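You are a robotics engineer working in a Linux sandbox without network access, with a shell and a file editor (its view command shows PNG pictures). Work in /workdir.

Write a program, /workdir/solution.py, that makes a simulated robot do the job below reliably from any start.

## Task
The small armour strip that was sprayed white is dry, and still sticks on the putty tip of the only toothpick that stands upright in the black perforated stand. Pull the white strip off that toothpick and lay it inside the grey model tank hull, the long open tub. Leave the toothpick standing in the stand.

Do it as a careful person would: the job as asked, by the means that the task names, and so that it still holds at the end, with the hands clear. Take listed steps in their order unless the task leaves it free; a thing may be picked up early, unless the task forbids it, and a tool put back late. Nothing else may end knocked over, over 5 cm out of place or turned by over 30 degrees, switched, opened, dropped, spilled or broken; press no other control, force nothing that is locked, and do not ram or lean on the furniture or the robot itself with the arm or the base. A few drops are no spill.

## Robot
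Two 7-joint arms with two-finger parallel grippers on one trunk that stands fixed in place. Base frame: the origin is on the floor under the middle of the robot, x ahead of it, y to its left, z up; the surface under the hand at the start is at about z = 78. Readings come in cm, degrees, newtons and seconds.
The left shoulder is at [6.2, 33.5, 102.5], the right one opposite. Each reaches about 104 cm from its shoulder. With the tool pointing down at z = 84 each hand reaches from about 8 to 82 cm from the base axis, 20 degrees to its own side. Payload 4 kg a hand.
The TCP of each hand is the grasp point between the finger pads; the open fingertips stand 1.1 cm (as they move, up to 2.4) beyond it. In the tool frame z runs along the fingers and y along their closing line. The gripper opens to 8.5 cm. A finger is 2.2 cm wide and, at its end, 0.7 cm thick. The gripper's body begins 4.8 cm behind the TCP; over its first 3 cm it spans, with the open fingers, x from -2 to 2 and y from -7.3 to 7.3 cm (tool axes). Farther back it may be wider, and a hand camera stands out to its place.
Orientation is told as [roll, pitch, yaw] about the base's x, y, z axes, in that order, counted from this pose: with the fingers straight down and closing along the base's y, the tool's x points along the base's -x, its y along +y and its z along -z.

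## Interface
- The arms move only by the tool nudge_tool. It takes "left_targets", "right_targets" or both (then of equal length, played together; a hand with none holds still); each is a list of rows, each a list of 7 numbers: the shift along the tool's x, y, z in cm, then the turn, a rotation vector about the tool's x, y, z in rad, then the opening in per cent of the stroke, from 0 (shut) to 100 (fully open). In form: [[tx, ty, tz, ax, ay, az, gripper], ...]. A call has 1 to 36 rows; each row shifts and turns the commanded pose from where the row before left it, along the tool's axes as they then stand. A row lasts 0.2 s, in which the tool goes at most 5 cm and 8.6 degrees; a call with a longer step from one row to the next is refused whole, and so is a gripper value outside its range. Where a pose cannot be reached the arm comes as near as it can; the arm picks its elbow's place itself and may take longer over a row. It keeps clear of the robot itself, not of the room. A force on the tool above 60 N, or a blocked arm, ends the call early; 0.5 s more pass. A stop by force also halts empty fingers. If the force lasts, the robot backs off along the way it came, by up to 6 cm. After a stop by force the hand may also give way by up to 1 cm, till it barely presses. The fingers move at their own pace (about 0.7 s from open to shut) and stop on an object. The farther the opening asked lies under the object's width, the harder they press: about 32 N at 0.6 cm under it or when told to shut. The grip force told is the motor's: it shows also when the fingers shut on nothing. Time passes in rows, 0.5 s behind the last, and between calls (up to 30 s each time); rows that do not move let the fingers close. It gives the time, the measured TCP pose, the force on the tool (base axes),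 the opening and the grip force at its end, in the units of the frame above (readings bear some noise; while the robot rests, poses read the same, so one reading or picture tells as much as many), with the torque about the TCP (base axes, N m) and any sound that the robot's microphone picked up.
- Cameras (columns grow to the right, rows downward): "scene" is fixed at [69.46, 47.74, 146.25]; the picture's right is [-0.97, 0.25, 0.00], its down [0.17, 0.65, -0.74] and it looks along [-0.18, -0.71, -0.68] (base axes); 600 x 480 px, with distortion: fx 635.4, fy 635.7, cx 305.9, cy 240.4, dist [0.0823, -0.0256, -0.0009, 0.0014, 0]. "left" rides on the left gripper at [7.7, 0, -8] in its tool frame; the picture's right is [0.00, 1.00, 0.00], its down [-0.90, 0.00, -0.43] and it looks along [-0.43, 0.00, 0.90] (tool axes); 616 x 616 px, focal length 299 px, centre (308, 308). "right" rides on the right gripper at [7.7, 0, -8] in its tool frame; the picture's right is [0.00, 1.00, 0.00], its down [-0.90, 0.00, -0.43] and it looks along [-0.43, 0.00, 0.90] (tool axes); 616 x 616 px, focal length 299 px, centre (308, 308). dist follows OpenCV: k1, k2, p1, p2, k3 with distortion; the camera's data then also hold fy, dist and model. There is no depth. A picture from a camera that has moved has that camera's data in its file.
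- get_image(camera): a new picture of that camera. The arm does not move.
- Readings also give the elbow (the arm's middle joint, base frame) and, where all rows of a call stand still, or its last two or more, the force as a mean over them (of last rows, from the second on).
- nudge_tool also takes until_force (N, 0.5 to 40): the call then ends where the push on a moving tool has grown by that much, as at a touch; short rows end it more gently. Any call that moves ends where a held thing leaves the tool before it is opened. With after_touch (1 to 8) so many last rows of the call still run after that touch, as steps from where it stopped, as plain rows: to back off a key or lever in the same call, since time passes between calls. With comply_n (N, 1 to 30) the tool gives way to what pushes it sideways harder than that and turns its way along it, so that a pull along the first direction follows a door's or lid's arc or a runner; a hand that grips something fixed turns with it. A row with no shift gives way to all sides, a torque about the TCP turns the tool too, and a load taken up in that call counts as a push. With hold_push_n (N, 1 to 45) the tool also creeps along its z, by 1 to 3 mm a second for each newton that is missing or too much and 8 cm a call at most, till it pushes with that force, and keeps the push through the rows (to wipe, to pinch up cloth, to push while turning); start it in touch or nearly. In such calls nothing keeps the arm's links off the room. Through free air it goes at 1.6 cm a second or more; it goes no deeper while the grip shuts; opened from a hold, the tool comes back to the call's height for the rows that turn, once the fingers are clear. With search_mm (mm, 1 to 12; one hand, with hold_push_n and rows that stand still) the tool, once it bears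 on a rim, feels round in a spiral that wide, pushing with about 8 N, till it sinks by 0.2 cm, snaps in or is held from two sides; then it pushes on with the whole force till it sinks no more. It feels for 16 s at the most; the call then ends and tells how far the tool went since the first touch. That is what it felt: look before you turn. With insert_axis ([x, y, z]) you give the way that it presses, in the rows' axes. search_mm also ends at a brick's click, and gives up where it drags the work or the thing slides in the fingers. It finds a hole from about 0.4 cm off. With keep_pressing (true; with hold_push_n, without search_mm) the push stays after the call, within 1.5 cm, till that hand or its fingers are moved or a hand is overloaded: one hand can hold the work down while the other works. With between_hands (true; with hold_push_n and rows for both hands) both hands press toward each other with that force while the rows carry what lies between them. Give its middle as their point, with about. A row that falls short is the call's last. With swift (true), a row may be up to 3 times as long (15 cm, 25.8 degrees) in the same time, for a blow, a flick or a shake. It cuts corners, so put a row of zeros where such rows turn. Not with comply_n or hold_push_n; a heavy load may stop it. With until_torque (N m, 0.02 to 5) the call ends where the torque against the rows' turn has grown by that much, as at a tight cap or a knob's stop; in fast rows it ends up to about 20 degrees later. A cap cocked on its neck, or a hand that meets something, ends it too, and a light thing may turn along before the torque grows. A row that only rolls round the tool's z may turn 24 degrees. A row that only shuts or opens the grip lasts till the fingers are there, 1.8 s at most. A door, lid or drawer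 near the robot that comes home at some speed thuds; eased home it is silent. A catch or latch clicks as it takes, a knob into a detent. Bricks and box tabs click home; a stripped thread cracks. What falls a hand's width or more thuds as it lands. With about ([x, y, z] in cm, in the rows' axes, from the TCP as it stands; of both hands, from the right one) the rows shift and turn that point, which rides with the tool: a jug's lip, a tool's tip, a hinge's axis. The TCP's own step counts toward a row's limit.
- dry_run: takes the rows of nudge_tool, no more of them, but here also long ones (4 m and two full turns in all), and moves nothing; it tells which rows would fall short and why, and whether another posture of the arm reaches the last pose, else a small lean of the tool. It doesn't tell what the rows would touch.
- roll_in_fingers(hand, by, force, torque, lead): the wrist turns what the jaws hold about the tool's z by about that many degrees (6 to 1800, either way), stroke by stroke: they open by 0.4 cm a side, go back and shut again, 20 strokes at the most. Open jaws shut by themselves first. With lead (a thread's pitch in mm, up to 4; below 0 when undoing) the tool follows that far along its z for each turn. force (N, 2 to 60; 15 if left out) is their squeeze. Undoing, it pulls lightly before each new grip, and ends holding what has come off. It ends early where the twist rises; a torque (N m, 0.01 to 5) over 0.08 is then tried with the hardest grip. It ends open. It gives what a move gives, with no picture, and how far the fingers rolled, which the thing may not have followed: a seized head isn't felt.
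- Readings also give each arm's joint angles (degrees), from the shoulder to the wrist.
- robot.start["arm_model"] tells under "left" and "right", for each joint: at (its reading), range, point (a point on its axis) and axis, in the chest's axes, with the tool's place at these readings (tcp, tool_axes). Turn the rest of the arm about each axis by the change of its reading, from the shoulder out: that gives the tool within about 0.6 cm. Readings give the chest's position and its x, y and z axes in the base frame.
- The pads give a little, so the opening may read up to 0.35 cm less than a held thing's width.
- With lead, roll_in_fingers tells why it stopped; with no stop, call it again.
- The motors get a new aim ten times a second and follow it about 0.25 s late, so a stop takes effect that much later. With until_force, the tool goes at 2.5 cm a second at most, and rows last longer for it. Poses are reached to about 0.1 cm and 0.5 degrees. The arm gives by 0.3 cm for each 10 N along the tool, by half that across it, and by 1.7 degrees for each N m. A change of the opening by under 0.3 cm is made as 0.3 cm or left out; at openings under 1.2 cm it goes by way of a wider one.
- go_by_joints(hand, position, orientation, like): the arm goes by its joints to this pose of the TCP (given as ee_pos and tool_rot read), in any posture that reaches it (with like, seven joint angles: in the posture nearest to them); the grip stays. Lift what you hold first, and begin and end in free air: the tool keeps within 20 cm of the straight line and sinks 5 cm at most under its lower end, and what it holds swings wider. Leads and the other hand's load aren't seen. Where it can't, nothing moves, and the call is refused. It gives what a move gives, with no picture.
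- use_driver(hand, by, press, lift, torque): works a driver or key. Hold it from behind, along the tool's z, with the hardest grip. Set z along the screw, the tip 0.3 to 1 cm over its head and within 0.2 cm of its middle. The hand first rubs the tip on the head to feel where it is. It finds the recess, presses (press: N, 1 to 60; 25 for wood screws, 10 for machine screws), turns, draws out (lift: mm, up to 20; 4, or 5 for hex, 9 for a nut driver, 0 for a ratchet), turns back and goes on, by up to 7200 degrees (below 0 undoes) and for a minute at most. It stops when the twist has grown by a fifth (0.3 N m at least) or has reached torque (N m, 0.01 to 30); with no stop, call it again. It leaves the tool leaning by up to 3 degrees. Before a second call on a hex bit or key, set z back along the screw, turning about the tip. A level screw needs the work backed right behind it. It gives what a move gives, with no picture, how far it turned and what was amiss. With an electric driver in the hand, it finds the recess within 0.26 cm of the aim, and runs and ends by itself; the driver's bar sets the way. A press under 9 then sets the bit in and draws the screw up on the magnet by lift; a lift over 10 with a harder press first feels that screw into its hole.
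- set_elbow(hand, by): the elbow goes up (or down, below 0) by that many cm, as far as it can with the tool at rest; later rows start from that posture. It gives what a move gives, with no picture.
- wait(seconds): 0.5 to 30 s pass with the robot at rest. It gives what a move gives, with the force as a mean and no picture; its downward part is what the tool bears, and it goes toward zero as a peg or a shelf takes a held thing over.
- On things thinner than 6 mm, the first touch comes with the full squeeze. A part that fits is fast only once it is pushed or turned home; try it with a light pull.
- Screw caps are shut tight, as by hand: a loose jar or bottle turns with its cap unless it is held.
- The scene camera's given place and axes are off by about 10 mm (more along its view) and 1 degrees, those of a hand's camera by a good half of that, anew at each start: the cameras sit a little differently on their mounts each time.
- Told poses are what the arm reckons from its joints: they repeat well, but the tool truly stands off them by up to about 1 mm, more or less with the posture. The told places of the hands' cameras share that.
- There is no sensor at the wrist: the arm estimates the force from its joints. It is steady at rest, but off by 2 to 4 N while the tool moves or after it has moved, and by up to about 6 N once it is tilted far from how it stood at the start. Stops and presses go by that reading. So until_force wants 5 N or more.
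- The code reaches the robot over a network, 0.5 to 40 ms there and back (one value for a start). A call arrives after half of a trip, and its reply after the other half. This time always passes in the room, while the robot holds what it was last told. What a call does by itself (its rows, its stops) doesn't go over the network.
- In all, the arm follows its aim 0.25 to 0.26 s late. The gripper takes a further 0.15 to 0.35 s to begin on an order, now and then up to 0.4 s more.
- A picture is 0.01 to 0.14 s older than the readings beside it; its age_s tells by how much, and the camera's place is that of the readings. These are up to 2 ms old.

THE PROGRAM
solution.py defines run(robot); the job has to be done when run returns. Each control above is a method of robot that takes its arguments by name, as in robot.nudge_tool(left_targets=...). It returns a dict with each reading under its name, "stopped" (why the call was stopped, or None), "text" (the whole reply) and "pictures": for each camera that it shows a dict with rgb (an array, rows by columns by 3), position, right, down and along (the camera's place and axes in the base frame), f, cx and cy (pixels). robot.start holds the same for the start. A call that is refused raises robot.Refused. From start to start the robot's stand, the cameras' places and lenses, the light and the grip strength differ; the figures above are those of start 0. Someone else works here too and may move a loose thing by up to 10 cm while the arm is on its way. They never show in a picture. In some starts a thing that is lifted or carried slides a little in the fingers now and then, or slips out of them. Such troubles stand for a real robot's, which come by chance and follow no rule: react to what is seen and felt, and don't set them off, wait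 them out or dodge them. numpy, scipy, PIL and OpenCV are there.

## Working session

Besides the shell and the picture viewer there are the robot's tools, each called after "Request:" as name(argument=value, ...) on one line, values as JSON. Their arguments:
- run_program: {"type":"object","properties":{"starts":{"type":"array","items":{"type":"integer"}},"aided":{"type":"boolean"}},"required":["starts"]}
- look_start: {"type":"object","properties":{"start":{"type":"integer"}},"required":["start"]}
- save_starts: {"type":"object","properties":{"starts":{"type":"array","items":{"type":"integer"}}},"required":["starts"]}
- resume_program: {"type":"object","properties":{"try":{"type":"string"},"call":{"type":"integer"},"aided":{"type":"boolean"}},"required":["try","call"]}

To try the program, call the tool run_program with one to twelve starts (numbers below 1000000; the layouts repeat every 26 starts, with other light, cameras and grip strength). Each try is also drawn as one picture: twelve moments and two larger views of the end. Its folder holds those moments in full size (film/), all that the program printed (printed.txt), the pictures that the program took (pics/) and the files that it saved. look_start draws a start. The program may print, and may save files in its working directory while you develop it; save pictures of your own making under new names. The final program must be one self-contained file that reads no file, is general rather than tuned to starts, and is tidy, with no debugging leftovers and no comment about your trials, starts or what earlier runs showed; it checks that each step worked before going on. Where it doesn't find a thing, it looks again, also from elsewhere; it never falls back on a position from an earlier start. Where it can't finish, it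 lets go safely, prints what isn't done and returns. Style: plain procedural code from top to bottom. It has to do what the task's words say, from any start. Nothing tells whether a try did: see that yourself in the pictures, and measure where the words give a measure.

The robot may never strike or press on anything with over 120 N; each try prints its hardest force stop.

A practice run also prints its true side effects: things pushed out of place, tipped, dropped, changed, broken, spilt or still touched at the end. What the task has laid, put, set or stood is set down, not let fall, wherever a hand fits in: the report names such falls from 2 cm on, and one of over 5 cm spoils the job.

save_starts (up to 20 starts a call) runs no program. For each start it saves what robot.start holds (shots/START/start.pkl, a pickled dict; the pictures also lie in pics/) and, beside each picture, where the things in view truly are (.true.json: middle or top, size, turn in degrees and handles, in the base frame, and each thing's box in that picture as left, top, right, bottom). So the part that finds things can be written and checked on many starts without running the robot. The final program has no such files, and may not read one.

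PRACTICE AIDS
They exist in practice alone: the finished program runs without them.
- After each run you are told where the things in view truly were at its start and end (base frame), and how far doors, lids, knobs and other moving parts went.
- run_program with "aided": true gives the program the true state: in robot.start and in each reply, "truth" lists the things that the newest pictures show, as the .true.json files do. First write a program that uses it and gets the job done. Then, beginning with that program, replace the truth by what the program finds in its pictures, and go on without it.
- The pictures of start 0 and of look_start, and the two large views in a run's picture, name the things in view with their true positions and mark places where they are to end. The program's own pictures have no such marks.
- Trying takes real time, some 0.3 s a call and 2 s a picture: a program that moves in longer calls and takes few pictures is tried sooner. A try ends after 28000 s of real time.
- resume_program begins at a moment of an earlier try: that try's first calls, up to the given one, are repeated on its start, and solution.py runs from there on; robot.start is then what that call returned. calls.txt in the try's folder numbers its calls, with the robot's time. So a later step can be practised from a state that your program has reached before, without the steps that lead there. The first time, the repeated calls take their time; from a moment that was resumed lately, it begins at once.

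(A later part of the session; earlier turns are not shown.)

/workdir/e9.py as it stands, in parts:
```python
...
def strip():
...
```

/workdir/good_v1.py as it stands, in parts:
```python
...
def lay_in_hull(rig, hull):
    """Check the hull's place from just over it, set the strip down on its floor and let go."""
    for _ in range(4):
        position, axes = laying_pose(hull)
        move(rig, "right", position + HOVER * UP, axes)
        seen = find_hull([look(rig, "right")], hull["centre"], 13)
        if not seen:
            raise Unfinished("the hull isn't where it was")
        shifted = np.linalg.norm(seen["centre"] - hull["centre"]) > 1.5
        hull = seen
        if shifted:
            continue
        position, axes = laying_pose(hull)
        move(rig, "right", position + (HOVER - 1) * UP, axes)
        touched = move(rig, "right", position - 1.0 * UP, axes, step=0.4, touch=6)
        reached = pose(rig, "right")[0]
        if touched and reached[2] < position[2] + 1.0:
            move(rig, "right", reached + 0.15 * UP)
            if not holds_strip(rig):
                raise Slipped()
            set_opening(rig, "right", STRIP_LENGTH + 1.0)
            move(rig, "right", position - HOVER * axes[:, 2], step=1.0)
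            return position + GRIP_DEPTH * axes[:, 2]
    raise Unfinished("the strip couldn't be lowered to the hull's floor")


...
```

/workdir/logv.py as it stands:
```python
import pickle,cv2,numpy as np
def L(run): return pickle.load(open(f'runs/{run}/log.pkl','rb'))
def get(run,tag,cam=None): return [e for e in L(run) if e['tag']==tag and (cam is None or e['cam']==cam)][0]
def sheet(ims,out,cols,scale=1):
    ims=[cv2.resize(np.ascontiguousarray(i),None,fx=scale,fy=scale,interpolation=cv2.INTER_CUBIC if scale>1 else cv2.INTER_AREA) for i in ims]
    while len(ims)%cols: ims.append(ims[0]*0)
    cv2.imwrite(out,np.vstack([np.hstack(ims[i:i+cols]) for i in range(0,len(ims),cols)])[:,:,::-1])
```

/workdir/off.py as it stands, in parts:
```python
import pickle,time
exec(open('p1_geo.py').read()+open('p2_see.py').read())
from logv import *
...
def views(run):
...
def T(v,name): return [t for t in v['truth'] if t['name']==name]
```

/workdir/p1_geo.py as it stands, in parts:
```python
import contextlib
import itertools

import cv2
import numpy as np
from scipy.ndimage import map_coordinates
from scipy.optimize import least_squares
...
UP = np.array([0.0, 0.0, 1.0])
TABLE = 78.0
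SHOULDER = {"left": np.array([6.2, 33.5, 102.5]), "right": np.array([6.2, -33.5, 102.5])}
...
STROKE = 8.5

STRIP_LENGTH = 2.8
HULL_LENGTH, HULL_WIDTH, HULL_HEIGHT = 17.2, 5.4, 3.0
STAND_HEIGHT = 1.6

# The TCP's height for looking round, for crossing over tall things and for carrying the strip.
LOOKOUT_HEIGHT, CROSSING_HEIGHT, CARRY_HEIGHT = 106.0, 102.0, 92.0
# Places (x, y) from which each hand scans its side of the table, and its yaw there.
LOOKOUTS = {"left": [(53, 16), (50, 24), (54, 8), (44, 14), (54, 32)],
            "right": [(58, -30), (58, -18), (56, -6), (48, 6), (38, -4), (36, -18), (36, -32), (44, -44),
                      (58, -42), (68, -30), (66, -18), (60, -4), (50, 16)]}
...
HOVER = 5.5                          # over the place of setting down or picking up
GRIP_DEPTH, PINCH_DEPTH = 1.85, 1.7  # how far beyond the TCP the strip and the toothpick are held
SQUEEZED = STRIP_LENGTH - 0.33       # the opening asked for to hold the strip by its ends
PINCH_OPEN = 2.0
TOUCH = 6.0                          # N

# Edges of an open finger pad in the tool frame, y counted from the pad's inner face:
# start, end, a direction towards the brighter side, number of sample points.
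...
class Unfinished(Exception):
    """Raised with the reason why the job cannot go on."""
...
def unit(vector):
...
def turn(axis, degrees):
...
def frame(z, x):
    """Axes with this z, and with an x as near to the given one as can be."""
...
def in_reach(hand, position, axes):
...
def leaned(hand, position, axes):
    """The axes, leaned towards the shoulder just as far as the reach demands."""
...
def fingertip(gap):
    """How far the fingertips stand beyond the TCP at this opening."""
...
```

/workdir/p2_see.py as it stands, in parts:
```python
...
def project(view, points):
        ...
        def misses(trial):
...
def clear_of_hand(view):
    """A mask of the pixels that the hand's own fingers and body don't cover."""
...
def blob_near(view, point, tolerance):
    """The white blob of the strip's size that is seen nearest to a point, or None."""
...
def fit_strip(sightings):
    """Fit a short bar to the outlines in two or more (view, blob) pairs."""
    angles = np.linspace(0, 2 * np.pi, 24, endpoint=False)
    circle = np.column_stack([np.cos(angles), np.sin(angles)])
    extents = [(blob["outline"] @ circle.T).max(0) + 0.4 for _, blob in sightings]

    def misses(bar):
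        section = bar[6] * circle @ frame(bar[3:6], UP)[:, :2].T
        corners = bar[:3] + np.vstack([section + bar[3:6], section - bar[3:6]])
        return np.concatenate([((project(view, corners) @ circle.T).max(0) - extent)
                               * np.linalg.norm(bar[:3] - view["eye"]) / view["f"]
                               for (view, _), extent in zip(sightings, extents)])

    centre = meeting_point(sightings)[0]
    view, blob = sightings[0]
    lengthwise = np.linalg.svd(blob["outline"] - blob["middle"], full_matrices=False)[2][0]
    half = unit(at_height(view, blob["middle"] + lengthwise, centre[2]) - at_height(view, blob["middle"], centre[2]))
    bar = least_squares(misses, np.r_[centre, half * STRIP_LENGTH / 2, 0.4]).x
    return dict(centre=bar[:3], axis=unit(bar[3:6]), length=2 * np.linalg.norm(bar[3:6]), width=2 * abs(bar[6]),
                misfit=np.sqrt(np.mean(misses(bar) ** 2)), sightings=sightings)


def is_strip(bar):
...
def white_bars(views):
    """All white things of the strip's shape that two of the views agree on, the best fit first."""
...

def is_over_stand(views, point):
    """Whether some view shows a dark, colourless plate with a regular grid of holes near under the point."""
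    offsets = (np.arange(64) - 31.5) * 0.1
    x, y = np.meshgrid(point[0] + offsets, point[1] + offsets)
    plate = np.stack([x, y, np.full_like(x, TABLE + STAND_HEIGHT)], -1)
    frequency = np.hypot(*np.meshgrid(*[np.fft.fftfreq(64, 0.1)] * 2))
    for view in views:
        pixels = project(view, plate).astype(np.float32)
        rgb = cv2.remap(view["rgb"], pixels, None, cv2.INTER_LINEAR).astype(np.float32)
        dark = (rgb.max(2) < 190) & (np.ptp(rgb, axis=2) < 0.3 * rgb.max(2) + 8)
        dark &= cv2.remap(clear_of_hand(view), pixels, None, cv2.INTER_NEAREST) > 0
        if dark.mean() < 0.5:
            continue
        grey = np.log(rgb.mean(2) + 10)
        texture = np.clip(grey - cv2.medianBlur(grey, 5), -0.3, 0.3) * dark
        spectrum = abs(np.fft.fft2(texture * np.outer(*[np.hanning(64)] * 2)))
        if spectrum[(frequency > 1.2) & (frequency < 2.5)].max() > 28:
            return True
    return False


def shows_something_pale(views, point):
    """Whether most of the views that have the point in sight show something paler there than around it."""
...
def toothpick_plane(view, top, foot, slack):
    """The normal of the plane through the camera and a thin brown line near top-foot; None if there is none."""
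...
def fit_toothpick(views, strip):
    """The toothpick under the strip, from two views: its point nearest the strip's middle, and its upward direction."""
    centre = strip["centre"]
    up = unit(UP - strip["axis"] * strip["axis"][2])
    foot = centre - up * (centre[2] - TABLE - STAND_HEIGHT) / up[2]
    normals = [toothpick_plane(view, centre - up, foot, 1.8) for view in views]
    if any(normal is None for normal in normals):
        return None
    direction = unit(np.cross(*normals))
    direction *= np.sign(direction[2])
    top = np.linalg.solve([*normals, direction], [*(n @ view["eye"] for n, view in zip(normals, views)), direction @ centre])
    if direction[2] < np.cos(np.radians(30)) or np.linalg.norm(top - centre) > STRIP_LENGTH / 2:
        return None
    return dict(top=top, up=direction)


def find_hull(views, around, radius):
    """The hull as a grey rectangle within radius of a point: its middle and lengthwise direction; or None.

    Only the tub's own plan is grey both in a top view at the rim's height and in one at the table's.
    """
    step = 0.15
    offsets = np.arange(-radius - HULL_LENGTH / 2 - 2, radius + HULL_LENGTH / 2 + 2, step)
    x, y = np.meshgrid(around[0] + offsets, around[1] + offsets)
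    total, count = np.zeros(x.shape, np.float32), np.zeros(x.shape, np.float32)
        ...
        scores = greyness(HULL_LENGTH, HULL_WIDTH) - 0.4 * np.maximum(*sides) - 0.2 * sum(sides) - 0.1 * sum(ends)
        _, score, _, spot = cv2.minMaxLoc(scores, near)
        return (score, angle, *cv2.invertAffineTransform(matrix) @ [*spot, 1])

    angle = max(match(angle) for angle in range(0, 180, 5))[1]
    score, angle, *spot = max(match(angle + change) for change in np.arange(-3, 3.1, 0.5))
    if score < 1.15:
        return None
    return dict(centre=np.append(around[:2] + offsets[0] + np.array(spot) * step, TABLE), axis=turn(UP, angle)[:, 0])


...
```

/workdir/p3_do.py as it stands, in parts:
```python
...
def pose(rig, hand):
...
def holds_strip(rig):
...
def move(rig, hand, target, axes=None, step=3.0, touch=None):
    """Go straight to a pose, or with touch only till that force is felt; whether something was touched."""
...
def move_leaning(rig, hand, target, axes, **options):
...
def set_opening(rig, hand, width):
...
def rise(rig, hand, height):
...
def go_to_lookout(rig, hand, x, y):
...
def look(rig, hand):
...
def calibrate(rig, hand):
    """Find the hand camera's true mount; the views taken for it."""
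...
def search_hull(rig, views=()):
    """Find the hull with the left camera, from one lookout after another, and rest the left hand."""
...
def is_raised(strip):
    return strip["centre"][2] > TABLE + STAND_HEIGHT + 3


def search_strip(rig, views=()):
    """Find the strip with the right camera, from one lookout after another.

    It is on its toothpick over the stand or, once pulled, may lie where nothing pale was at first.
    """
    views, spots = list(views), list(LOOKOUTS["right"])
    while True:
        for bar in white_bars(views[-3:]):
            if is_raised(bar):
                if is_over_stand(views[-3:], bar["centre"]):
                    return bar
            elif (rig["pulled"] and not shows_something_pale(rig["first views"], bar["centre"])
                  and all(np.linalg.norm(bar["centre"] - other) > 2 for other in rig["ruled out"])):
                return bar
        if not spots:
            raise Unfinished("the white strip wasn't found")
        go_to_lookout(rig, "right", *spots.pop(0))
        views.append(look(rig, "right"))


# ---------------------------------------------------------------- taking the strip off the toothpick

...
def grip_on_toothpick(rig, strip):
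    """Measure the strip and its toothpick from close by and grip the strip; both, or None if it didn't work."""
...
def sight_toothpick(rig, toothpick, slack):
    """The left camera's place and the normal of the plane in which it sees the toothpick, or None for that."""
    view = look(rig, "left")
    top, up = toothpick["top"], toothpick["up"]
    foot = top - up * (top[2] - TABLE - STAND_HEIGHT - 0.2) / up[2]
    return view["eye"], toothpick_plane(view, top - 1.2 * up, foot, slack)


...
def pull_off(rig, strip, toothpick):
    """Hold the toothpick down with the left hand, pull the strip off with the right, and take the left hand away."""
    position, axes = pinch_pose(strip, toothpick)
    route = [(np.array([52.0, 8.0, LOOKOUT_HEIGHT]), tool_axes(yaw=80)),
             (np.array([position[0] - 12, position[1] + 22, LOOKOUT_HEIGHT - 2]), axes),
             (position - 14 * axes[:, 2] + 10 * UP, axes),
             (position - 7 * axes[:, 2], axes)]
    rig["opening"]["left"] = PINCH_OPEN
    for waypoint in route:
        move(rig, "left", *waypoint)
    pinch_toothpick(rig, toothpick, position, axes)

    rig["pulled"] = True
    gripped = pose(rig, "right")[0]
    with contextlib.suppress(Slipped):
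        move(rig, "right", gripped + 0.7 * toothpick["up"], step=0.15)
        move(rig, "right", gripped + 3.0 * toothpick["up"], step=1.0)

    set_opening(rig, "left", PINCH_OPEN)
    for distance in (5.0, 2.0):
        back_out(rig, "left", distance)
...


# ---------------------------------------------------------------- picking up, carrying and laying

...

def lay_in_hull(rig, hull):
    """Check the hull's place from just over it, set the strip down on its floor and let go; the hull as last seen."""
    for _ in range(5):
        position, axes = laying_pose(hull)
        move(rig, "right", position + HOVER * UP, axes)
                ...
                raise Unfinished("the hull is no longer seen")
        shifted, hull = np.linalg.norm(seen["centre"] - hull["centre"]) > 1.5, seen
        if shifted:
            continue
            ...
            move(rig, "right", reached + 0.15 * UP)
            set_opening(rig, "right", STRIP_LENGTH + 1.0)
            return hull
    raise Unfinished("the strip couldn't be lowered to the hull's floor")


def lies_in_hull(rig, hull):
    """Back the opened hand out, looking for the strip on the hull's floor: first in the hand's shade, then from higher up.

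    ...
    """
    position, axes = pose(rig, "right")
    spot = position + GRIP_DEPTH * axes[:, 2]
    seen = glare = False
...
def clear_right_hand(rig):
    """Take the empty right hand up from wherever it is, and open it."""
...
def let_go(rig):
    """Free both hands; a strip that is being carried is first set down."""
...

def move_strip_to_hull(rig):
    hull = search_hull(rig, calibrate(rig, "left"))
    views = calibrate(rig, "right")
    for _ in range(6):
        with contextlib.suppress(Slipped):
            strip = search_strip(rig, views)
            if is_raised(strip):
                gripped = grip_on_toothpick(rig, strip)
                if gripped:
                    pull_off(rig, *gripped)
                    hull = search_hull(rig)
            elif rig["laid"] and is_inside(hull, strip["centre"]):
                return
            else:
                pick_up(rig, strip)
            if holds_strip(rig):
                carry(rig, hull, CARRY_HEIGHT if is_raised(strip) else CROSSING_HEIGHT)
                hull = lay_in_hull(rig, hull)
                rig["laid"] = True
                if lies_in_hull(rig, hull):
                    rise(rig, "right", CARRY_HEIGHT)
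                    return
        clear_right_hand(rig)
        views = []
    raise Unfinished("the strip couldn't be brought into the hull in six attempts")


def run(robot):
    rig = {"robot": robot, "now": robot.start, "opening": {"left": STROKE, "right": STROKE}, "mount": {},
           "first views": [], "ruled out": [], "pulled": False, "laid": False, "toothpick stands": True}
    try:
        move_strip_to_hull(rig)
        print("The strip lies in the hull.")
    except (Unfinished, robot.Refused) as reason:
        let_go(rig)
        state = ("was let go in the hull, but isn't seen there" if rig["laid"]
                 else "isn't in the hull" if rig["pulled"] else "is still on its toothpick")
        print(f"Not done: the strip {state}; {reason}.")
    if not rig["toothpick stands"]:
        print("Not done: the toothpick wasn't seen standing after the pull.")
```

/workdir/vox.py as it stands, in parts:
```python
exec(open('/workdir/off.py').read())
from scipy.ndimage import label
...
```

View /workdir/start0/pics/000_scene.png

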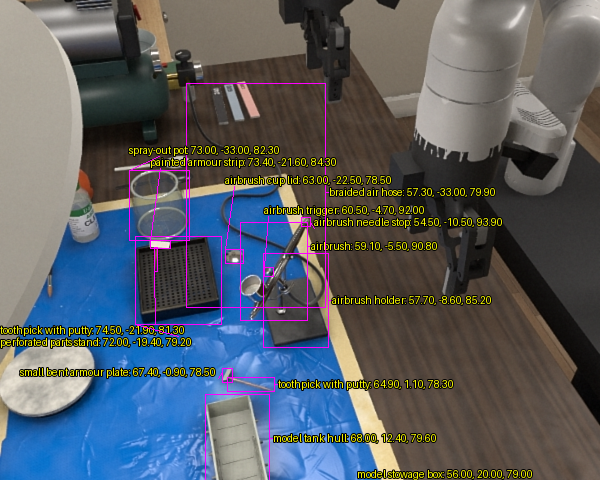

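```bash
cd /workdir && mkdir -p v2 && cp p1_geo.py p2_see.py p3_do.py dev.py v2/ && python3 - <<'EOF'
import re
g=open('p1_geo.py').read()
g=g.replace("from scipy.ndimage import map_coordinates","from scipy.ndimage import label, map_coordinates")
g=g.replace("import itertools\n","import itertools\nimport warnings\n")
g=g.replace("""HULL_LENGTH, HULL_WIDTH, HULL_HEIGHT = 17.2, 5.4, 3.0
STAND_HEIGHT = 1.6
""","""# The two open tubs: outer size, and the least brightness of their colourless material in a picture.
HULL = dict(length=17.2, width=5.4, height=3.0, brightness=40)
STAND = dict(length=13.7, width=10.9, height=2.3, brightness=-10)
PLATE = TABLE + 1.6  # the stand's perforated plate
""")
open('p1_geo.py','w').write(g)
for f in('p2_see.py','p3_do.py'):
    s=open(f).read()
    s=s.replace("TABLE + STAND_HEIGHT","PLATE").replace("TABLE - STAND_HEIGHT","PLATE")
    open(f,'w').write(s)
s=open('p2_see.py').read()
i=s.index("def find_hull(")
s=s[:i]+'''def find_tub(tub, views, around, radius):
    """The tub as a colourless rectangle within radius of a point, with its middle and lengthwise direction; or None.

    Only the tub's own plan is colourless both in a top view at the rim's height and in one at the table's.
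    """
    step, length, width = 0.15, tub["length"], tub["width"]
    offsets = np.arange(-radius - length / 2 - 2, radius + length / 2 + 2, step)
    x, y = np.meshgrid(around[0] + offsets, around[1] + offsets)
    total, count = np.zeros(x.shape, np.float32), np.zeros(x.shape, np.float32)
    for view in views:
        rgb = cv2.GaussianBlur(view["rgb"].astype(np.float32), (0, 0), 0.7)
        grey = np.minimum((rgb.min(2) / (rgb.max(2) + 1) - 0.62) / 0.08, (rgb.max(2) - tub["brightness"]) / 10)
        seen, value = 1, 1
        for z in (TABLE + 0.4, TABLE + tub["height"]):
            pixels = project(view, np.stack([x, y, np.full_like(x, z)], -1)).astype(np.float32)
            seen = seen * cv2.remap(clear_of_hand(view), pixels, None, cv2.INTER_NEAREST)
            value = np.minimum(value, cv2.remap(np.clip(grey, -1, 1), pixels, None, cv2.INTER_LINEAR))
        total += seen * value
        count += seen
    layers = np.dstack([total / np.maximum(count, 1), count > 0])
    near = (np.hypot(x - around[0], y - around[1]) < radius).astype(np.uint8)

    def match(angle):
        matrix = cv2.getRotationMatrix2D((len(offsets) / 2, len(offsets) / 2), angle, 1)
        turned = cv2.warpAffine(layers, matrix, x.shape)

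        def greyness(long, wide, along=0.0, across=0.0):
            mean = cv2.boxFilter(turned, -1, (int(long / step) | 1, int(wide / step) | 1), borderType=cv2.BORDER_CONSTANT)
            return np.roll(mean[..., 0] / np.maximum(mean[..., 1], 0.6), (round(across / step), round(along / step)), (0, 1))

        sides = [greyness(length, 1.2, across=sign * (width / 2 + 0.6)) for sign in (-1, 1)]
        ends = [greyness(1.2, width, along=sign * (length / 2 + 0.6)) for sign in (-1, 1)]
        scores = greyness(length, width) - 0.4 * np.maximum(*sides) - 0.2 * sum(sides) - 0.1 * sum(ends)
        _, score, _, spot = cv2.minMaxLoc(scores, near)
        return (score, angle, *cv2.invertAffineTransform(matrix) @ [*spot, 1])

    angle = max(match(angle) for angle in range(0, 180, 5))[1]
    score, angle, *spot = max(match(angle + change) for change in np.arange(-3, 3.1, 0.5))
    if score < 1.15:
        return None
    return dict(tub, centre=np.append(around[:2] + offsets[0] + np.array(spot) * step, TABLE), axis=turn(UP, angle)[:, 0], score=score)


def is_inside(tub, point):
    along, across = (point - tub["centre"]) @ frame(UP, tub["axis"])[:, :2]
    return abs(along) < tub["length"] / 2 - 0.3 and abs(across) < tub["width"] / 2 - 0.2


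def wall_points(tub):
    half = np.array([tub["length"], tub["width"]]) / 2 - 0.1
    corners = half * [(1, 1), (-1, 1), (-1, -1), (1, -1)]
    outline = np.linspace(corners, np.roll(corners, 1, 0), 40).reshape(-1, 2)
    plan = tub["centre"] + outline @ frame(UP, tub["axis"])[:, :2].T
    return np.vstack([plan + height * UP for height in np.arange(tub["height"], 0.5, -0.8)])


def tall_things(views, around):
    """Points of whatever stands higher than the tubs near a place, from a grid of views.

    Laid flat on the table, the views agree wherever they show the table. A point in the air is
    taken as filled if nearly every view departs from the common picture where it looks through that point.
    """
    offsets, wide = np.arange(-17, 17, 0.6), np.arange(-38, 38, 0.25)
    air = np.stack(np.meshgrid(around[0] + offsets, around[1] + offsets, np.arange(TABLE + 4, CROSSING_HEIGHT - 2, 0.6)), -1)
    table = np.stack(np.meshgrid(around[0] + wide, around[1] + wide, TABLE + 0.5), -1)[:, :, 0]
    flats = []
    for view in views:
        pixels = project(view, table).astype(np.float32)
        smooth = cv2.morphologyEx(view["rgb"], cv2.MORPH_CLOSE, np.ones((6, 6)))
        flat = cv2.remap(np.log(smooth + np.float32(50)), pixels, None, cv2.INTER_LINEAR)
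        flat[cv2.remap(clear_of_hand(view), pixels, None, cv2.INTER_NEAREST) == 0] = np.nan
        flats.append(flat)
    with warnings.catch_warnings():
        warnings.simplefilter("ignore")
        common = np.nanmedian(flats, 0)
    low, high = cv2.erode(common, None), cv2.dilate(common, None)

    votes, count = 0, 0
    for view, flat in zip(views, flats):
        blue_mat = flat[..., 2] - flat[..., 0] > 0.35
        departs = cv2.dilate(((np.maximum(flat - high, low - flat).max(2) > 0.15) & ~blue_mat).astype(np.uint8), None)
        eye = view["eye"]
        behind = eye[:2] + (air[..., :2] - eye[:2]) * (eye[2] - TABLE - 0.5) / (eye[2] - air[..., 2:])
        cells = np.moveaxis((behind - table[0, 0, :2]) / 0.25, -1, 0)[::-1]
        votes = votes + map_coordinates(departs, cells, order=0)
        count = count + map_coordinates(np.isfinite(flat[..., 0]).astype(np.uint8), cells, order=0)
    lumps = label((count >= 4) & (votes >= 0.75 * count), np.ones((3, 3, 3)))[0]
    return air[(lumps > 0) & (np.bincount(lumps.ravel())[lumps] >= 12)]
'''
open('p2_see.py','w').write(s)
EOF
cat > t2.py <<'EOF'
exec(open('off.py').read())
def topview(v,around,R=20,z=TABLE+0.5,st=0.08):
    o=np.arange(-R,R,st); x,y=np.meshgrid(around[0]+o,around[1]+o)
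    return cv2.remap(v['rgb'],project(v,np.stack([x,y,0*x+z],-1)).astype(np.float32),None,cv2.INTER_LINEAR)
def draw(im,pts,around,R=20,st=0.08):
    im=im.copy()
    for p in pts[np.argsort(pts[:,2])]:
        q=((p[:2]-around[:2]+R)/st).astype(int)
        c=cv2.applyColorMap(np.array([[int(np.clip((p[2]-76)/24,0,1)*255)]],np.uint8),cv2.COLORMAP_HOT)[0,0][::-1]
        cv2.circle(im,tuple(map(int,q)),2,tuple(map(int,c)),-1)
    return im[::-1]
if __name__=='__main__':
  ims=[]
  for run,off in(('027_start9',(0,0)),('027_start11',(-5,5))):
    V=[v for v in L(run) if v['by']=='run']
    for around in([72,-20],[70,-5],[55,-12]):
        around=np.array(around,float)+off
        c=np.clip(around-[0,4],[40,-35],[62,8])
        near=sorted(V,key=lambda v:abs(v['tool'][0][:2]-c).max())[:9]
        t=time.time(); pts=tall_things(near,around)
        st=find_tub(STAND,near,np.array([74.5,-21.9])+off,8); hu=find_tub(HULL,near,np.array([68,12.])+off,13)
        print(len(pts),round(time.time()-t,1),[(k['centre'],k['axis'],round(k['score'],2)) if k else None for k in(st,hu)])
        pts=np.vstack([pts]+[wall_points(k) for k in(st,hu) if k])
        ims.append(draw(np.median([topview(v,around) for v in near],0).astype(np.uint8),pts,around))
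  sheet(ims,'m1.png',3,0.9)
EOF
python3 t2.py
```

```text
743 1.7 [(array([ 72.05, -19.25,  78.  ]), array([0., 1., 0.]), 1.69), None]
671 1.5 [(array([ 71.95, -19.2 ,  78.  ]), array([0.02, 1.  , 0.  ]), 1.61), (array([68.1, 12.4, 78. ]), array([0., 1., 0.]), 1.22)]
452 1.5 [(array([ 72.2, -19.1,  78. ]), array([0., 1., 0.]), 1.69), None]
1266 1.4 [(array([ 66.9, -14.4,  78. ]), array([0., 1., 0.]), 1.73), None]
723 1.4 [(array([ 66.9 , -14.25,  78.  ]), array([0., 1., 0.]), 1.62), (array([62.95, 17.25, 78.  ]), array([0., 1., 0.]), 1.68)]
589 1.5 [(array([ 66.9 , -14.25,  78.  ]), array([0., 1., 0.]), 1.67), (array([62.94, 17.4 , 78.  ]), array([-0.02,  1.  ,  0.  ]), 1.57)]
```

View /workdir/m1.png

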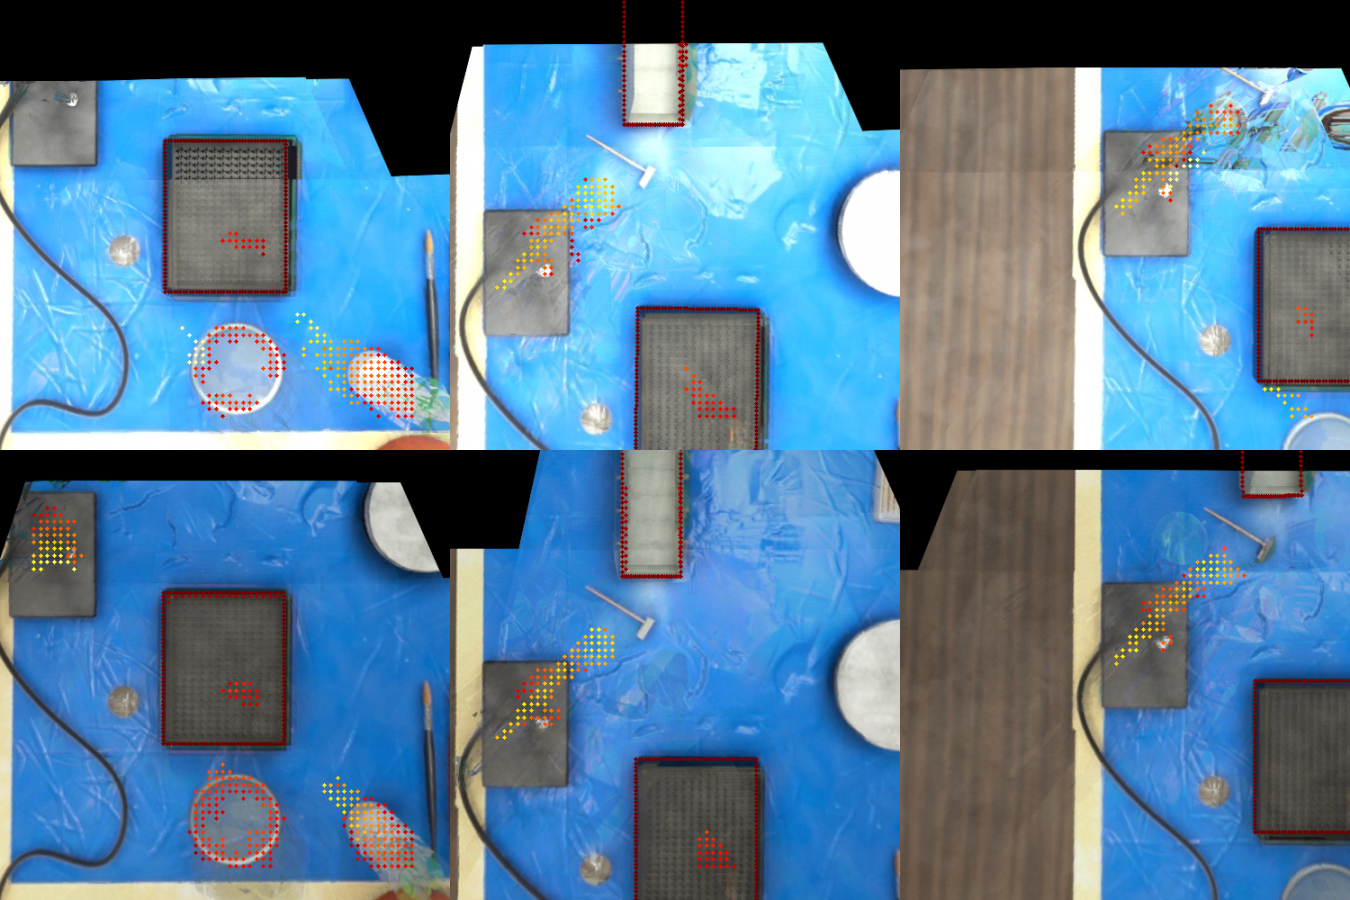

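```bash
cd /workdir && python3 - <<'EOF'
s=open('p2_see.py').read()
s=s.replace(", axis=turn(UP, angle)[:, 0], score=score)",", axis=turn(UP, angle)[:, 0])")
s=s.replace('''def is_over_stand(''','''def refit_strip(views, strip):
    """The strip fitted anew to the views that show it, leaving out those that agree least; None if under three do."""
    sightings = [(view, blob_near(view, strip["centre"], 1.2)) for view in views]
    sightings = [(view, blob) for view, blob in sightings if blob]
    while len(sightings) >= 3:
        bar = fit_strip(sightings)
        if is_strip(bar) and (bar["misfits"].max() < 0.15 or len(sightings) == 3):
            return bar
        del sightings[bar["misfits"].argmax()]
    return None


def is_over_stand(''')
s=s.replace('''    return dict(centre=bar[:3], axis=unit(bar[3:6]), length=2 * np.linalg.norm(bar[3:6]), width=2 * abs(bar[6]),
                misfit=np.sqrt(np.mean(misses(bar) ** 2)), sightings=sightings)''','''    squares = misses(bar).reshape(len(sightings), -1) ** 2
    return dict(centre=bar[:3], axis=unit(bar[3:6]), length=2 * np.linalg.norm(bar[3:6]), width=2 * abs(bar[6]),
                misfit=np.sqrt(squares.mean()), misfits=np.sqrt(squares.mean(1)))''')
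s+='''

# ---------------------------------------------------------------- planning the right hand's poses near the table
# Obstacles are rows of x, y, z and the room to be left round that point.

def with_margin(points, margin):
    return np.column_stack([points, np.full(len(points), margin)])


def clearance(obstacles, position, axes, opening):
    """The least room left between the obstacles and the hand on its way, along its z, to a pose."""
    tip = fingertip(opening)
    # Pads, links, body, rear and camera: the middle in x, the half sizes in x and y, and the front end.
    middle, half_x, half_y, front = np.transpose([(0, 1.1, opening / 2 + 0.7, tip), (0, 1.7, opening / 2 + 2.8, tip - 3.9),
                                                  (0, 2.2, 6.5, -4.8), (0, 4.5, 6.0, -7.8), (7, 4.0, 3.5, -5.5)])
    x, y, z = ((obstacles[:, :3] - position) @ axes).T[..., None]
    outside = np.maximum(np.maximum(abs(x - middle) - half_x, abs(y) - half_y), z - front)
    return (outside.min(1) - obstacles[:, 3]).min(initial=np.inf)


def wrist_allows(camera_side):
    return -60 < np.degrees(np.arctan2(camera_side[1], camera_side[0])) < 160


def floor_grip(strip, obstacles):
    """The best pose that has the pads down at the floor beside a lying strip's ends, with its room; or None.

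    The hand may lean about the strip's length, and the pads may be off the strip's middle, as long as their edges
    come low enough there.
    """
    floor = strip["centre"] - LYING_HEIGHT / 2 * UP
    best, best_score = None, -np.inf
    for side, sideways, lengthwise in itertools.product((1, -1), range(-36, 21, 4), (0, 3, -3)):
        across = side * unit(np.cross(strip["axis"], UP))
        axes = turn(np.cross(across, UP), sideways) @ turn(across, lengthwise) @ frame(-UP, across)
        for shift in (0.0, 0.4, -0.4, 0.7, -0.7, 0.9, -0.9):
            edge_height = shift * axes[2, 0] + 1.1 * abs(axes[2, 0])
            position = floor + edge_height * UP - shift * axes[:, 0] - fingertip(PICK_OPEN) * axes[:, 2]
            cost = 0.01 * abs(sideways) + 0.1 * abs(lengthwise) + shift ** 2
            if edge_height < 0.25 and 1 - cost > best_score and wrist_allows(across) and in_reach("right", position + 3 * UP, axes):
                room = clearance(obstacles, position, axes, PICK_OPEN)
                if room > 0 and min(room, 1) - cost > best_score:
                    best, best_score = dict(position=position, axes=axes, room=room), min(room, 1) - cost
    return best


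def pressing_pose(strip, axes):
    """The pose, leaned as the reach demands, that has the lowest part of the shut fingertips on top of a lying strip."""
    top = strip["centre"] + LYING_HEIGHT / 2 * UP
    axes = leaned("right", top + 4 * UP, axes)
    corners = np.array(list(itertools.product((-0.9, 0.9), (-0.5, 0.5), [fingertip(0)]))) @ axes.T
    return top - np.average(corners, 0, np.exp(-corners[:, 2] / 0.1)), axes


def slide_route(strip, obstacles):
    """Poses of the shut fingers that slide a lying strip to the nearest place where it can be gripped; or None."""
    low = obstacles[obstacles[:, 2] < strip["centre"][2] + 1.5, :2]

    def room_at(place):
        outline = place["centre"] + np.outer([-1.0, -0.5, 0.0, 0.5, 1.0], place["axis"])
        return np.linalg.norm(low[:, None] - outline[:, :2], axis=2).min(initial=0.7)

    slides = itertools.product((1.0, 2.0, 3.5, 5.0, 7.0, 10.0, 14.0), (0, 30, -30, 60, -60, 90, -90), range(0, 360, 30))
    for distance, twist, heading in sorted(slides, key=lambda slide: slide[0] + abs(slide[1]) / 12):
        turns = [turn(UP, twist * share) for share in np.linspace(0, 1, 8)]
        centres = np.linspace(strip["centre"], strip["centre"] + distance * turn(UP, heading)[:, 0], 8)
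        places = [dict(centre=centre, axis=turned @ strip["axis"]) for centre, turned in zip(centres, turns)]
        if min(map(room_at, places)) < room_at(strip) - 0.05:
            continue
        grip = floor_grip(places[-1], obstacles)
        if not grip or grip["room"] < 0.5 or not in_reach("right", grip["position"] + 6 * UP, grip["axes"]):
            continue
        for sideways, yaw in itertools.product((0, -15, 15, -30), range(0, 360, 30)):
            across = turn(UP, yaw) @ unit(strip["axis"] * [1, 1, 0])
            if wrist_allows(across) and wrist_allows(turns[-1] @ across):
                axes = turn(np.cross(across, UP), sideways) @ frame(-UP, across)
                poses = [pressing_pose(place, turned @ axes) for place, turned in zip(places, turns)]
                if all(clearance(obstacles, *pose, 0.0) > 0 for pose in poses):
                    return poses
    return None


def laying_pose(hull):
    """The most upright pose that holds the strip lengthwise at the hull's floor, a little to the near side of its middle."""
    along = hull["axis"] * np.sign(hull["axis"] @ (hull["centre"] - SHOULDER["right"]))
    across = unit(np.cross(along, UP))
    across *= np.sign(across[0] + across[1])
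    leans = sorted(itertools.product(range(-34, 35, 2), repeat=2), key=lambda lean: lean[0] ** 2 + 3 * lean[1] ** 2)
    for sideways, lengthwise in leans:
        axes = turn(np.cross(across, UP), sideways) @ turn(across, lengthwise) @ frame(-UP, across)
        position = hull["centre"] - 1.5 * along + 1.6 * UP - 1.4 * axes[:, 2]
        if in_reach("right", position + HOVER * UP, axes):
            return position, axes
    raise Unfinished("the hull is out of the right hand's reach")
'''
open('p2_see.py','w').write(s)
g=open('p1_geo.py').read()
g=g.replace("STRIP_LENGTH = 2.8\n","STRIP_LENGTH, LYING_HEIGHT = 2.8, 0.4\n").replace("PINCH_OPEN = 2.0\n","PINCH_OPEN, PICK_OPEN = 2.0, STRIP_LENGTH + 1.1\n")
open('p1_geo.py','w').write(g)
EOF
python3 - <<'EOF'
exec(open('/workdir/off.py').read().replace("open('p","open('/workdir/p"))
a=turn(np.cross([1,0,0],UP),20)@frame(-UP,np.array([1.,0,0])); print(a)
EOF
```

```text
[[ 0.94  0.    0.34]
 [ 0.   -1.    0.  ]
 [ 0.34  0.   -0.94]]
```

```bash
cd /workdir && python3 - <<'EOF'
s=open('p2_see.py').read()
s=s.replace("range(-36, 21, 4), (0, 3, -3))","range(-20, 37, 4), (0, 3, -3))").replace("(0, -15, 15, -30)","(0, 15, -15, 30)")
open('p2_see.py','w').write(s)
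s=open('p3_do.py').read()
s=s.replace("find_hull(","find_tub(HULL, ")
i=s.index("def search_strip("); j=s.index("# ---------------------------------------------------------------- taking the strip off")
s=s[:i]+'''def lookouts_around(point):
    """Nine lookouts in a square over a point, or as near over it as the right arm is free to go."""
    x, y = np.clip(point[:2], (40, -35), (62, 8))
    return [(x + 9 * i, y + 9 * j) for i, j in ((0, 0), (1, 0), (1, -1), (0, -1), (-1, -1), (-1, 0), (-1, 1), (0, 1), (1, 1))]


def look_from(rig, spot):
    go_to_lookout(rig, "right", *spot)
    return look(rig, "right")


def search_strip(rig, views=()):
    """Find the strip with the right camera, from one lookout after another.

    It is on its toothpick over the stand or, once pulled, may lie where nothing pale was at first.
    """
    views = list(views)
    spots = (lookouts_around(rig["last place"]) if rig["pulled"] else []) + LOOKOUTS["right"]
    while True:
        for bar in white_bars(views[-3:]):
            if is_raised(bar):
                if is_over_stand(views[-3:], bar["centre"]):
                    return bar
            elif (rig["pulled"] and not shows_something_pale(rig["first views"], bar["centre"])
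                  and all(np.linalg.norm(bar["centre"] - other) > 2 for other in rig["ruled out"])):
                return bar
        if not spots:
            raise Unfinished("the white strip wasn't found")
        views.append(look_from(rig, spots.pop(0)))


'''+s[j:]
s=s.replace('''    rig["pulled"] = True
''','''    rig["pulled"], rig["toothpick"] = True, toothpick
''')
s=s.replace('''    top, up = toothpick["top"], toothpick["up"]
    foot = top - up * (top[2] - PLATE - 0.2) / up[2]
    return view["eye"], toothpick_plane(view, top - 1.2 * up, foot, slack)''','''    top, foot, up = toothpick["top"], toothpick["foot"], toothpick["up"]
    return view["eye"], toothpick_plane(view, top - 1.2 * up, foot + 0.2 * up, slack)''')
i=s.index("# ---------------------------------------------------------------- picking up, carrying"); j=s.index("def lay_in_hull(")
s=s[:i]+'''# ---------------------------------------------------------------- picking up a fallen strip

def map_obstacles(rig, views, around):
    """Tall things, the walls of the hull and the stand, the toothpick, and places where the fingers were blocked."""
    foot = rig["toothpick"]["foot"]
    rig["hull"] = find_tub(HULL, views, rig["hull"]["centre"], 13) or rig["hull"]
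    tubs = filter(None, [rig["hull"], find_tub(STAND, views, foot, 9)])
    return np.vstack([with_margin(tall_things(views, around), 0.7),
                      with_margin(np.linspace(foot, foot + 5 * UP, 12), 0.5),
                      with_margin(np.reshape(rig["blocked"], (-1, 3)), 0.1),
                      *[with_margin(wall_points(tub), 0.15) for tub in tubs]])


def way_down(position, axes):
    """Places on the tool's z from the crossing height down to 3 cm short of a pose."""
    return [position + axes[:, 2] * height / axes[2, 2] for height in (CROSSING_HEIGHT - position[2], 13.0, 7.0, 3.0)]


def feel_down(rig, position, axes):
    """Come down along the tool's z till the fingertips touch; whether they touched at the pose's height."""
    entry, *way = way_down(position, axes)
    move_leaning(rig, "right", entry, axes)
    touched = any(move_leaning(rig, "right", place, axes, touch=2 * TOUCH) for place in way)
    touched = touched or move(rig, "right", position + 0.9 * axes[:, 2], axes, step=0.3, touch=TOUCH)
    return touched and pose(rig, "right")[0][2] < position[2] + 0.3


def come_up(rig, position, axes):
    for place in reversed(way_down(position, axes)):
        if place[2] > pose(rig, "right")[0][2] + 1:
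            move_leaning(rig, "right", place, axes)


def note_blocked(rig):
    """Remember the fingertips' places, so that they aren't tried again."""
    position, axes = pose(rig, "right")
    opening = rig["opening"]["right"]
    rig["blocked"] += [position + axes @ (0, side * (opening / 2 + 0.35), fingertip(opening) - 0.4) for side in (-1, 1)]


def grip_on_floor(rig, position, axes):
    rig["opening"]["right"] = PICK_OPEN
    if feel_down(rig, position, axes):
        move(rig, "right", pose(rig, "right")[0] + 0.15 * UP)
        set_opening(rig, "right", SQUEEZED)
    if not holds_strip(rig):
        set_opening(rig, "right", PICK_OPEN)
        note_blocked(rig)
    come_up(rig, position, axes)


def slide_on_floor(rig, poses):
    """Press lightly on the strip with the shut fingers and slide it along the poses."""
    rig["opening"]["right"] = 0.0
    reached = poses[0]
    if feel_down(rig, *reached):
        offset = (pose(rig, "right")[0] - reached[0]) * UP
        for reached in poses[1:]:
            if move(rig, "right", reached[0] + offset, reached[1], step=0.5, touch=3 * TOUCH):
                break
    else:
        note_blocked(rig)
    come_up(rig, *reached)


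def fetch_fallen(rig, strip):
    """Survey a fallen strip's surroundings, then pick it up or, failing a way to, slide it to where there is one."""
    views = [look_from(rig, spot) for spot in lookouts_around(strip["centre"])]
    measured = refit_strip(views, strip)
    if not measured or is_raised(measured):
        rig["ruled out"].append(strip["centre"])
        return
    obstacles = map_obstacles(rig, views, measured["centre"])
    grip = floor_grip(measured, obstacles)
    if grip:
        grip_on_floor(rig, grip["position"], grip["axes"])
        return
    poses = slide_route(measured, obstacles)
    if not poses:
        raise Unfinished(f"it fell to {np.round(measured['centre'])}, where the hand can't get at it")
    slide_on_floor(rig, poses)


# ---------------------------------------------------------------- carrying and laying

def carry(rig, height):
    """Bring the strip abreast of the hull at this height, and from there to a little over its place."""
    start, present = pose(rig, "right")
    position, axes = laying_pose(rig["hull"])
    if height < CROSSING_HEIGHT:
        move_leaning(rig, "right", np.array([start[0], position[1], height]), present)
    else:
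        move_leaning(rig, "right", np.append(position[:2], height), axes)


'''+s[j:]
s=s.replace('''def lay_in_hull(rig, hull):
    """Check the hull's place from just over it, set the strip down on its floor and let go; the hull as last seen."""
    for _ in range(5):
''','''def lay_in_hull(rig):
    """Check the hull's place from just over it, set the strip down on its floor and let go."""
    hull = rig["hull"]
    for _ in range(5):
''')
s=s.replace('''        shifted, hull = np.linalg.norm(seen["centre"] - hull["centre"]) > 1.5, seen
''','''        shifted = np.linalg.norm(seen["centre"] - hull["centre"]) > 1.5
        hull = rig["hull"] = seen
''')
s=s.replace('''            set_opening(rig, "right", STRIP_LENGTH + 1.0)
            return hull
''','''            set_opening(rig, "right", STRIP_LENGTH + 1.0)
            return
''')
s=s.replace("def lies_in_hull(rig, hull):","def lies_in_hull(rig):").replace('''    position, axes = pose(rig, "right")
    spot = position + GRIP_DEPTH''','''    hull = rig["hull"]
    position, axes = pose(rig, "right")
    spot = position + GRIP_DEPTH''')
i=s.index("def move_strip_to_hull(")
s=s[:i]+'''def move_strip_to_hull(rig):
    rig["hull"] = search_hull(rig, calibrate(rig, "left"))
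    views = calibrate(rig, "right")
    for _ in range(ATTEMPTS):
        strip = search_strip(rig, views)
        rig["last place"] = strip["centre"]
        if rig["laid"] and is_inside(rig["hull"], strip["centre"]):
            return
        rig["laid"] = False
        try:
            if is_raised(strip):
                gripped = grip_on_toothpick(rig, strip)
                if gripped:
                    pull_off(rig, *gripped)
                    rig["hull"] = search_hull(rig)
            else:
                fetch_fallen(rig, strip)
            if holds_strip(rig):
                carry(rig, CARRY_HEIGHT if is_raised(strip) else CROSSING_HEIGHT)
                lay_in_hull(rig)
                rig["laid"] = True
                if lies_in_hull(rig):
                    rise(rig, "right", CARRY_HEIGHT)
                    return
        except Slipped:
            rig["last place"] = pose(rig, "right")[0]
            rig["laid"] = np.linalg.norm(rig["last place"] - laying_pose(rig["hull"])[0]) < 1.5
        clear_right_hand(rig)
        views = []
    raise Unfinished(f"it couldn't be laid there in {ATTEMPTS} attempts")


def run(robot):
    rig = {"robot": robot, "now": robot.start, "opening": {"left": STROKE, "right": STROKE}, "mount": {},
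           "first views": [], "ruled out": [], "blocked": [], "pulled": False, "laid": False, "toothpick stands": True}
    try:
        move_strip_to_hull(rig)
        print("The strip lies in the hull.")
    except (Unfinished, robot.Refused) as reason:
        let_go(rig)
        state = ("was let go in the hull, but isn't seen there" if rig["laid"]
                 else "isn't laid in the hull" if rig["pulled"] else "is still on its toothpick")
        print(f"Not done: the strip {state}; {reason}.")
    if not rig["toothpick stands"]:
        print("Not done: the toothpick wasn't seen standing after the pull.")
'''
open('p3_do.py','w').write(s)
s=open('p2_see.py').read()
s=s.replace("    return dict(top=top, up=direction)","    return dict(top=top, foot=top - direction * (top[2] - PLATE) / direction[2], up=direction)")
s=s.replace("its point nearest the strip's middle, and its upward direction.","its top, its foot on the plate and its upward direction.")
open('p2_see.py','w').write(s)
g=open('p1_geo.py').read()
g=g.replace("TOUCH = 6.0                          # N\n","TOUCH = 6.0                          # N\nATTEMPTS = 14\n").replace("106.0, 102.0, 92.0","106.0, 102.0, 91.0")
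open('p1_geo.py','w').write(g)
EOF
cat > t3.py <<'EOF'
exec(open('t2.py').read().split("if __name__")[0])
from scipy.spatial.transform import Slerp
for run,off in(('027_start9',(0,0)),('027_start11',(-5,5))):
    V=[v for v in L(run) if v['by']=='run']; off=np.array(off)
    def obs(around):
        c=np.clip(around,[40,-35],[62,8])
        near=sorted(V,key=lambda v:abs(v['tool'][0][:2]-c).max())[:9]
        return tall_things(near,around)
    air=with_margin(obs(np.array([60.,-5])+off),0); air=air[air[:,1]>-14+off[1]]
    for dy in ((0,5) if run.endswith('9') else (0,)):
        o=np.array([*off,0])+[0,dy,0]; A=air+[0,dy,0,0]
        hull=dict(HULL,centre=np.array([68,12.4,78])+o,axis=np.array([0,1.,0]))
        pl,al=laying_pose(hull)
        sl=np.radians(35); a0=frame(np.array([0,np.sin(sl),-np.cos(sl)]),UP); p0=np.array([73.4,-21.6,87.3])+o-1.85*a0[:,2]
        p1=np.array([p0[0],pl[1],91]); a1=leaned('right',p1,a0)
        way=[(p0,a0),(p1,a1),(pl+HOVER*UP,al)]
        for (p,a),(q,b) in zip(way,way[1:]):
            S=Slerp([0,1],Rotation.from_matrix([a,b]))
            print(run,dy,[round(clearance(A,p+(q-p)*s,S(s).as_matrix(),2.8),1) for s in np.linspace(0,1,9)],b[:,2])
EOF
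python3 t3.py
```

```text
027_start9 0 [np.float64(9.9), np.float64(8.4), np.float64(7.0), np.float64(5.0), np.float64(3.3), np.float64(2.2), np.float64(2.2), np.float64(2.6), np.float64(3.0)] [ 0.07  0.62 -0.78]
027_start9 0 [np.float64(3.0), np.float64(3.6), np.float64(4.9), np.float64(5.2), np.float64(4.7), np.float64(3.6), np.float64(2.6), np.float64(3.4), np.float64(4.7)] [ 0.21  0.07 -0.98]
027_start9 5 [np.float64(9.9), np.float64(8.4), np.float64(7.1), np.float64(5.0), np.float64(3.2), np.float64(2.0), np.float64(2.0), np.float64(2.2), np.float64(2.5)] [ 0.13  0.67 -0.73]
027_start9 5 [np.float64(2.5), np.float64(2.2), np.float64(3.4), np.float64(3.9), np.float64(3.4), np.float64(2.3), np.float64(1.7), np.float64(3.0), np.float64(4.3)] [ 0.31  0.1  -0.95]
027_start11 0 [np.float64(9.7), np.float64(8.5), np.float64(7.3), np.float64(4.7), np.float64(3.5), np.float64(2.9), np.float64(2.3), np.float64(2.8), np.float64(3.9)] [ 0.02  0.59 -0.81]
027_start11 0 [np.float64(3.9), np.float64(3.7), np.float64(4.9), np.float64(5.3), np.float64(4.9), np.float64(3.9), np.float64(2.3), np.float64(3.2), np.float64(4.4)] [ 0.21  0.03 -0.98]
```

```bash
cd /workdir && nproc && cat > t4.py <<'EOF'
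exec(open('t2.py').read().split("if __name__")[0])
from multiprocessing import Pool
V=[v for v in L('027_start9') if v['by']=='run']
def obs(around):
    c=np.clip(around,[40,-35],[62,8])
    near=sorted(V,key=lambda v:abs(v['tool'][0][:2]-c).max())[:9]
    return tall_things(near,np.array(around,float))
a=obs([60,-5]); a=a[a[:,1]>-14]; b=obs([73,-28]); b=b[(b[:,1]<-26)|(b[:,0]>79)]
hull=dict(HULL,centre=np.array([68,12.4,78]),axis=np.array([0,1.,0])); stand=dict(STAND,centre=np.array([72,-19.4,78]),axis=np.array([0,1.,0]))
foot=np.array([74.8,-22,79.6])
O=np.vstack([with_margin(a,0.7),with_margin(b,0.7),with_margin(np.linspace(foot,foot+5*UP,12),0.5),with_margin(wall_points(hull),.15),with_margin(wall_points(stand),.15)])
def job(k):
    r=np.random.default_rng(k)
    while True:
        c=np.array([r.uniform(52,84),r.uniform(-36,24),78.25]); ax=turn(UP,r.uniform(0,180))[:,0]
        if is_inside(stand,c): c[2]=79.5
        if is_inside(hull,c): c[2]=78.6
        low=O[O[:,2]<83,:2]
        if np.linalg.norm(low[:,None]-(c+np.outer([-1,0,1],ax))[:,:2],axis=2).min()>0.6 and np.hypot(c[0]-73,c[1]+33)>4.5: break
    s=dict(centre=c,axis=ax); t=time.time()
    o=O[np.linalg.norm(O[:,:2]-c[:2],axis=1)<22]
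    if floor_grip(s,o): return c,ax,0,time.time()-t,None
    p=slide_route(s,o)
    return c,ax,1 if p else 2,time.time()-t,p
with Pool(8) as P: R=P.map(job,range(320),1)
print(np.bincount([r[2] for r in R]),[np.percentile([r[3] for r in R if r[2]==k],[50,90,100]) for k in range(3)])
around=np.array([68,-6.]); im=np.full((1000,1000,3),60,np.uint8)
im=draw(im,O[:,:3],around,35,0.07)[::-1].copy()
q=lambda p:tuple(((p[:2]-around+35)/0.07).astype(int).tolist())
for c,ax,k,t,p in R:
    cv2.line(im,q(c-ax*1.2),q(c+ax*1.2),[(0,255,0),(80,160,255),(255,0,255)][k],3)
    if p: cv2.line(im,q(c),q(c+p[-1][0]-p[0][0]),(200,200,200),1)
sheet([im[::-1,200:800]],'m1.png',1,1)
EOF
timeout 550 python3 t4.py
```

```text
2
```

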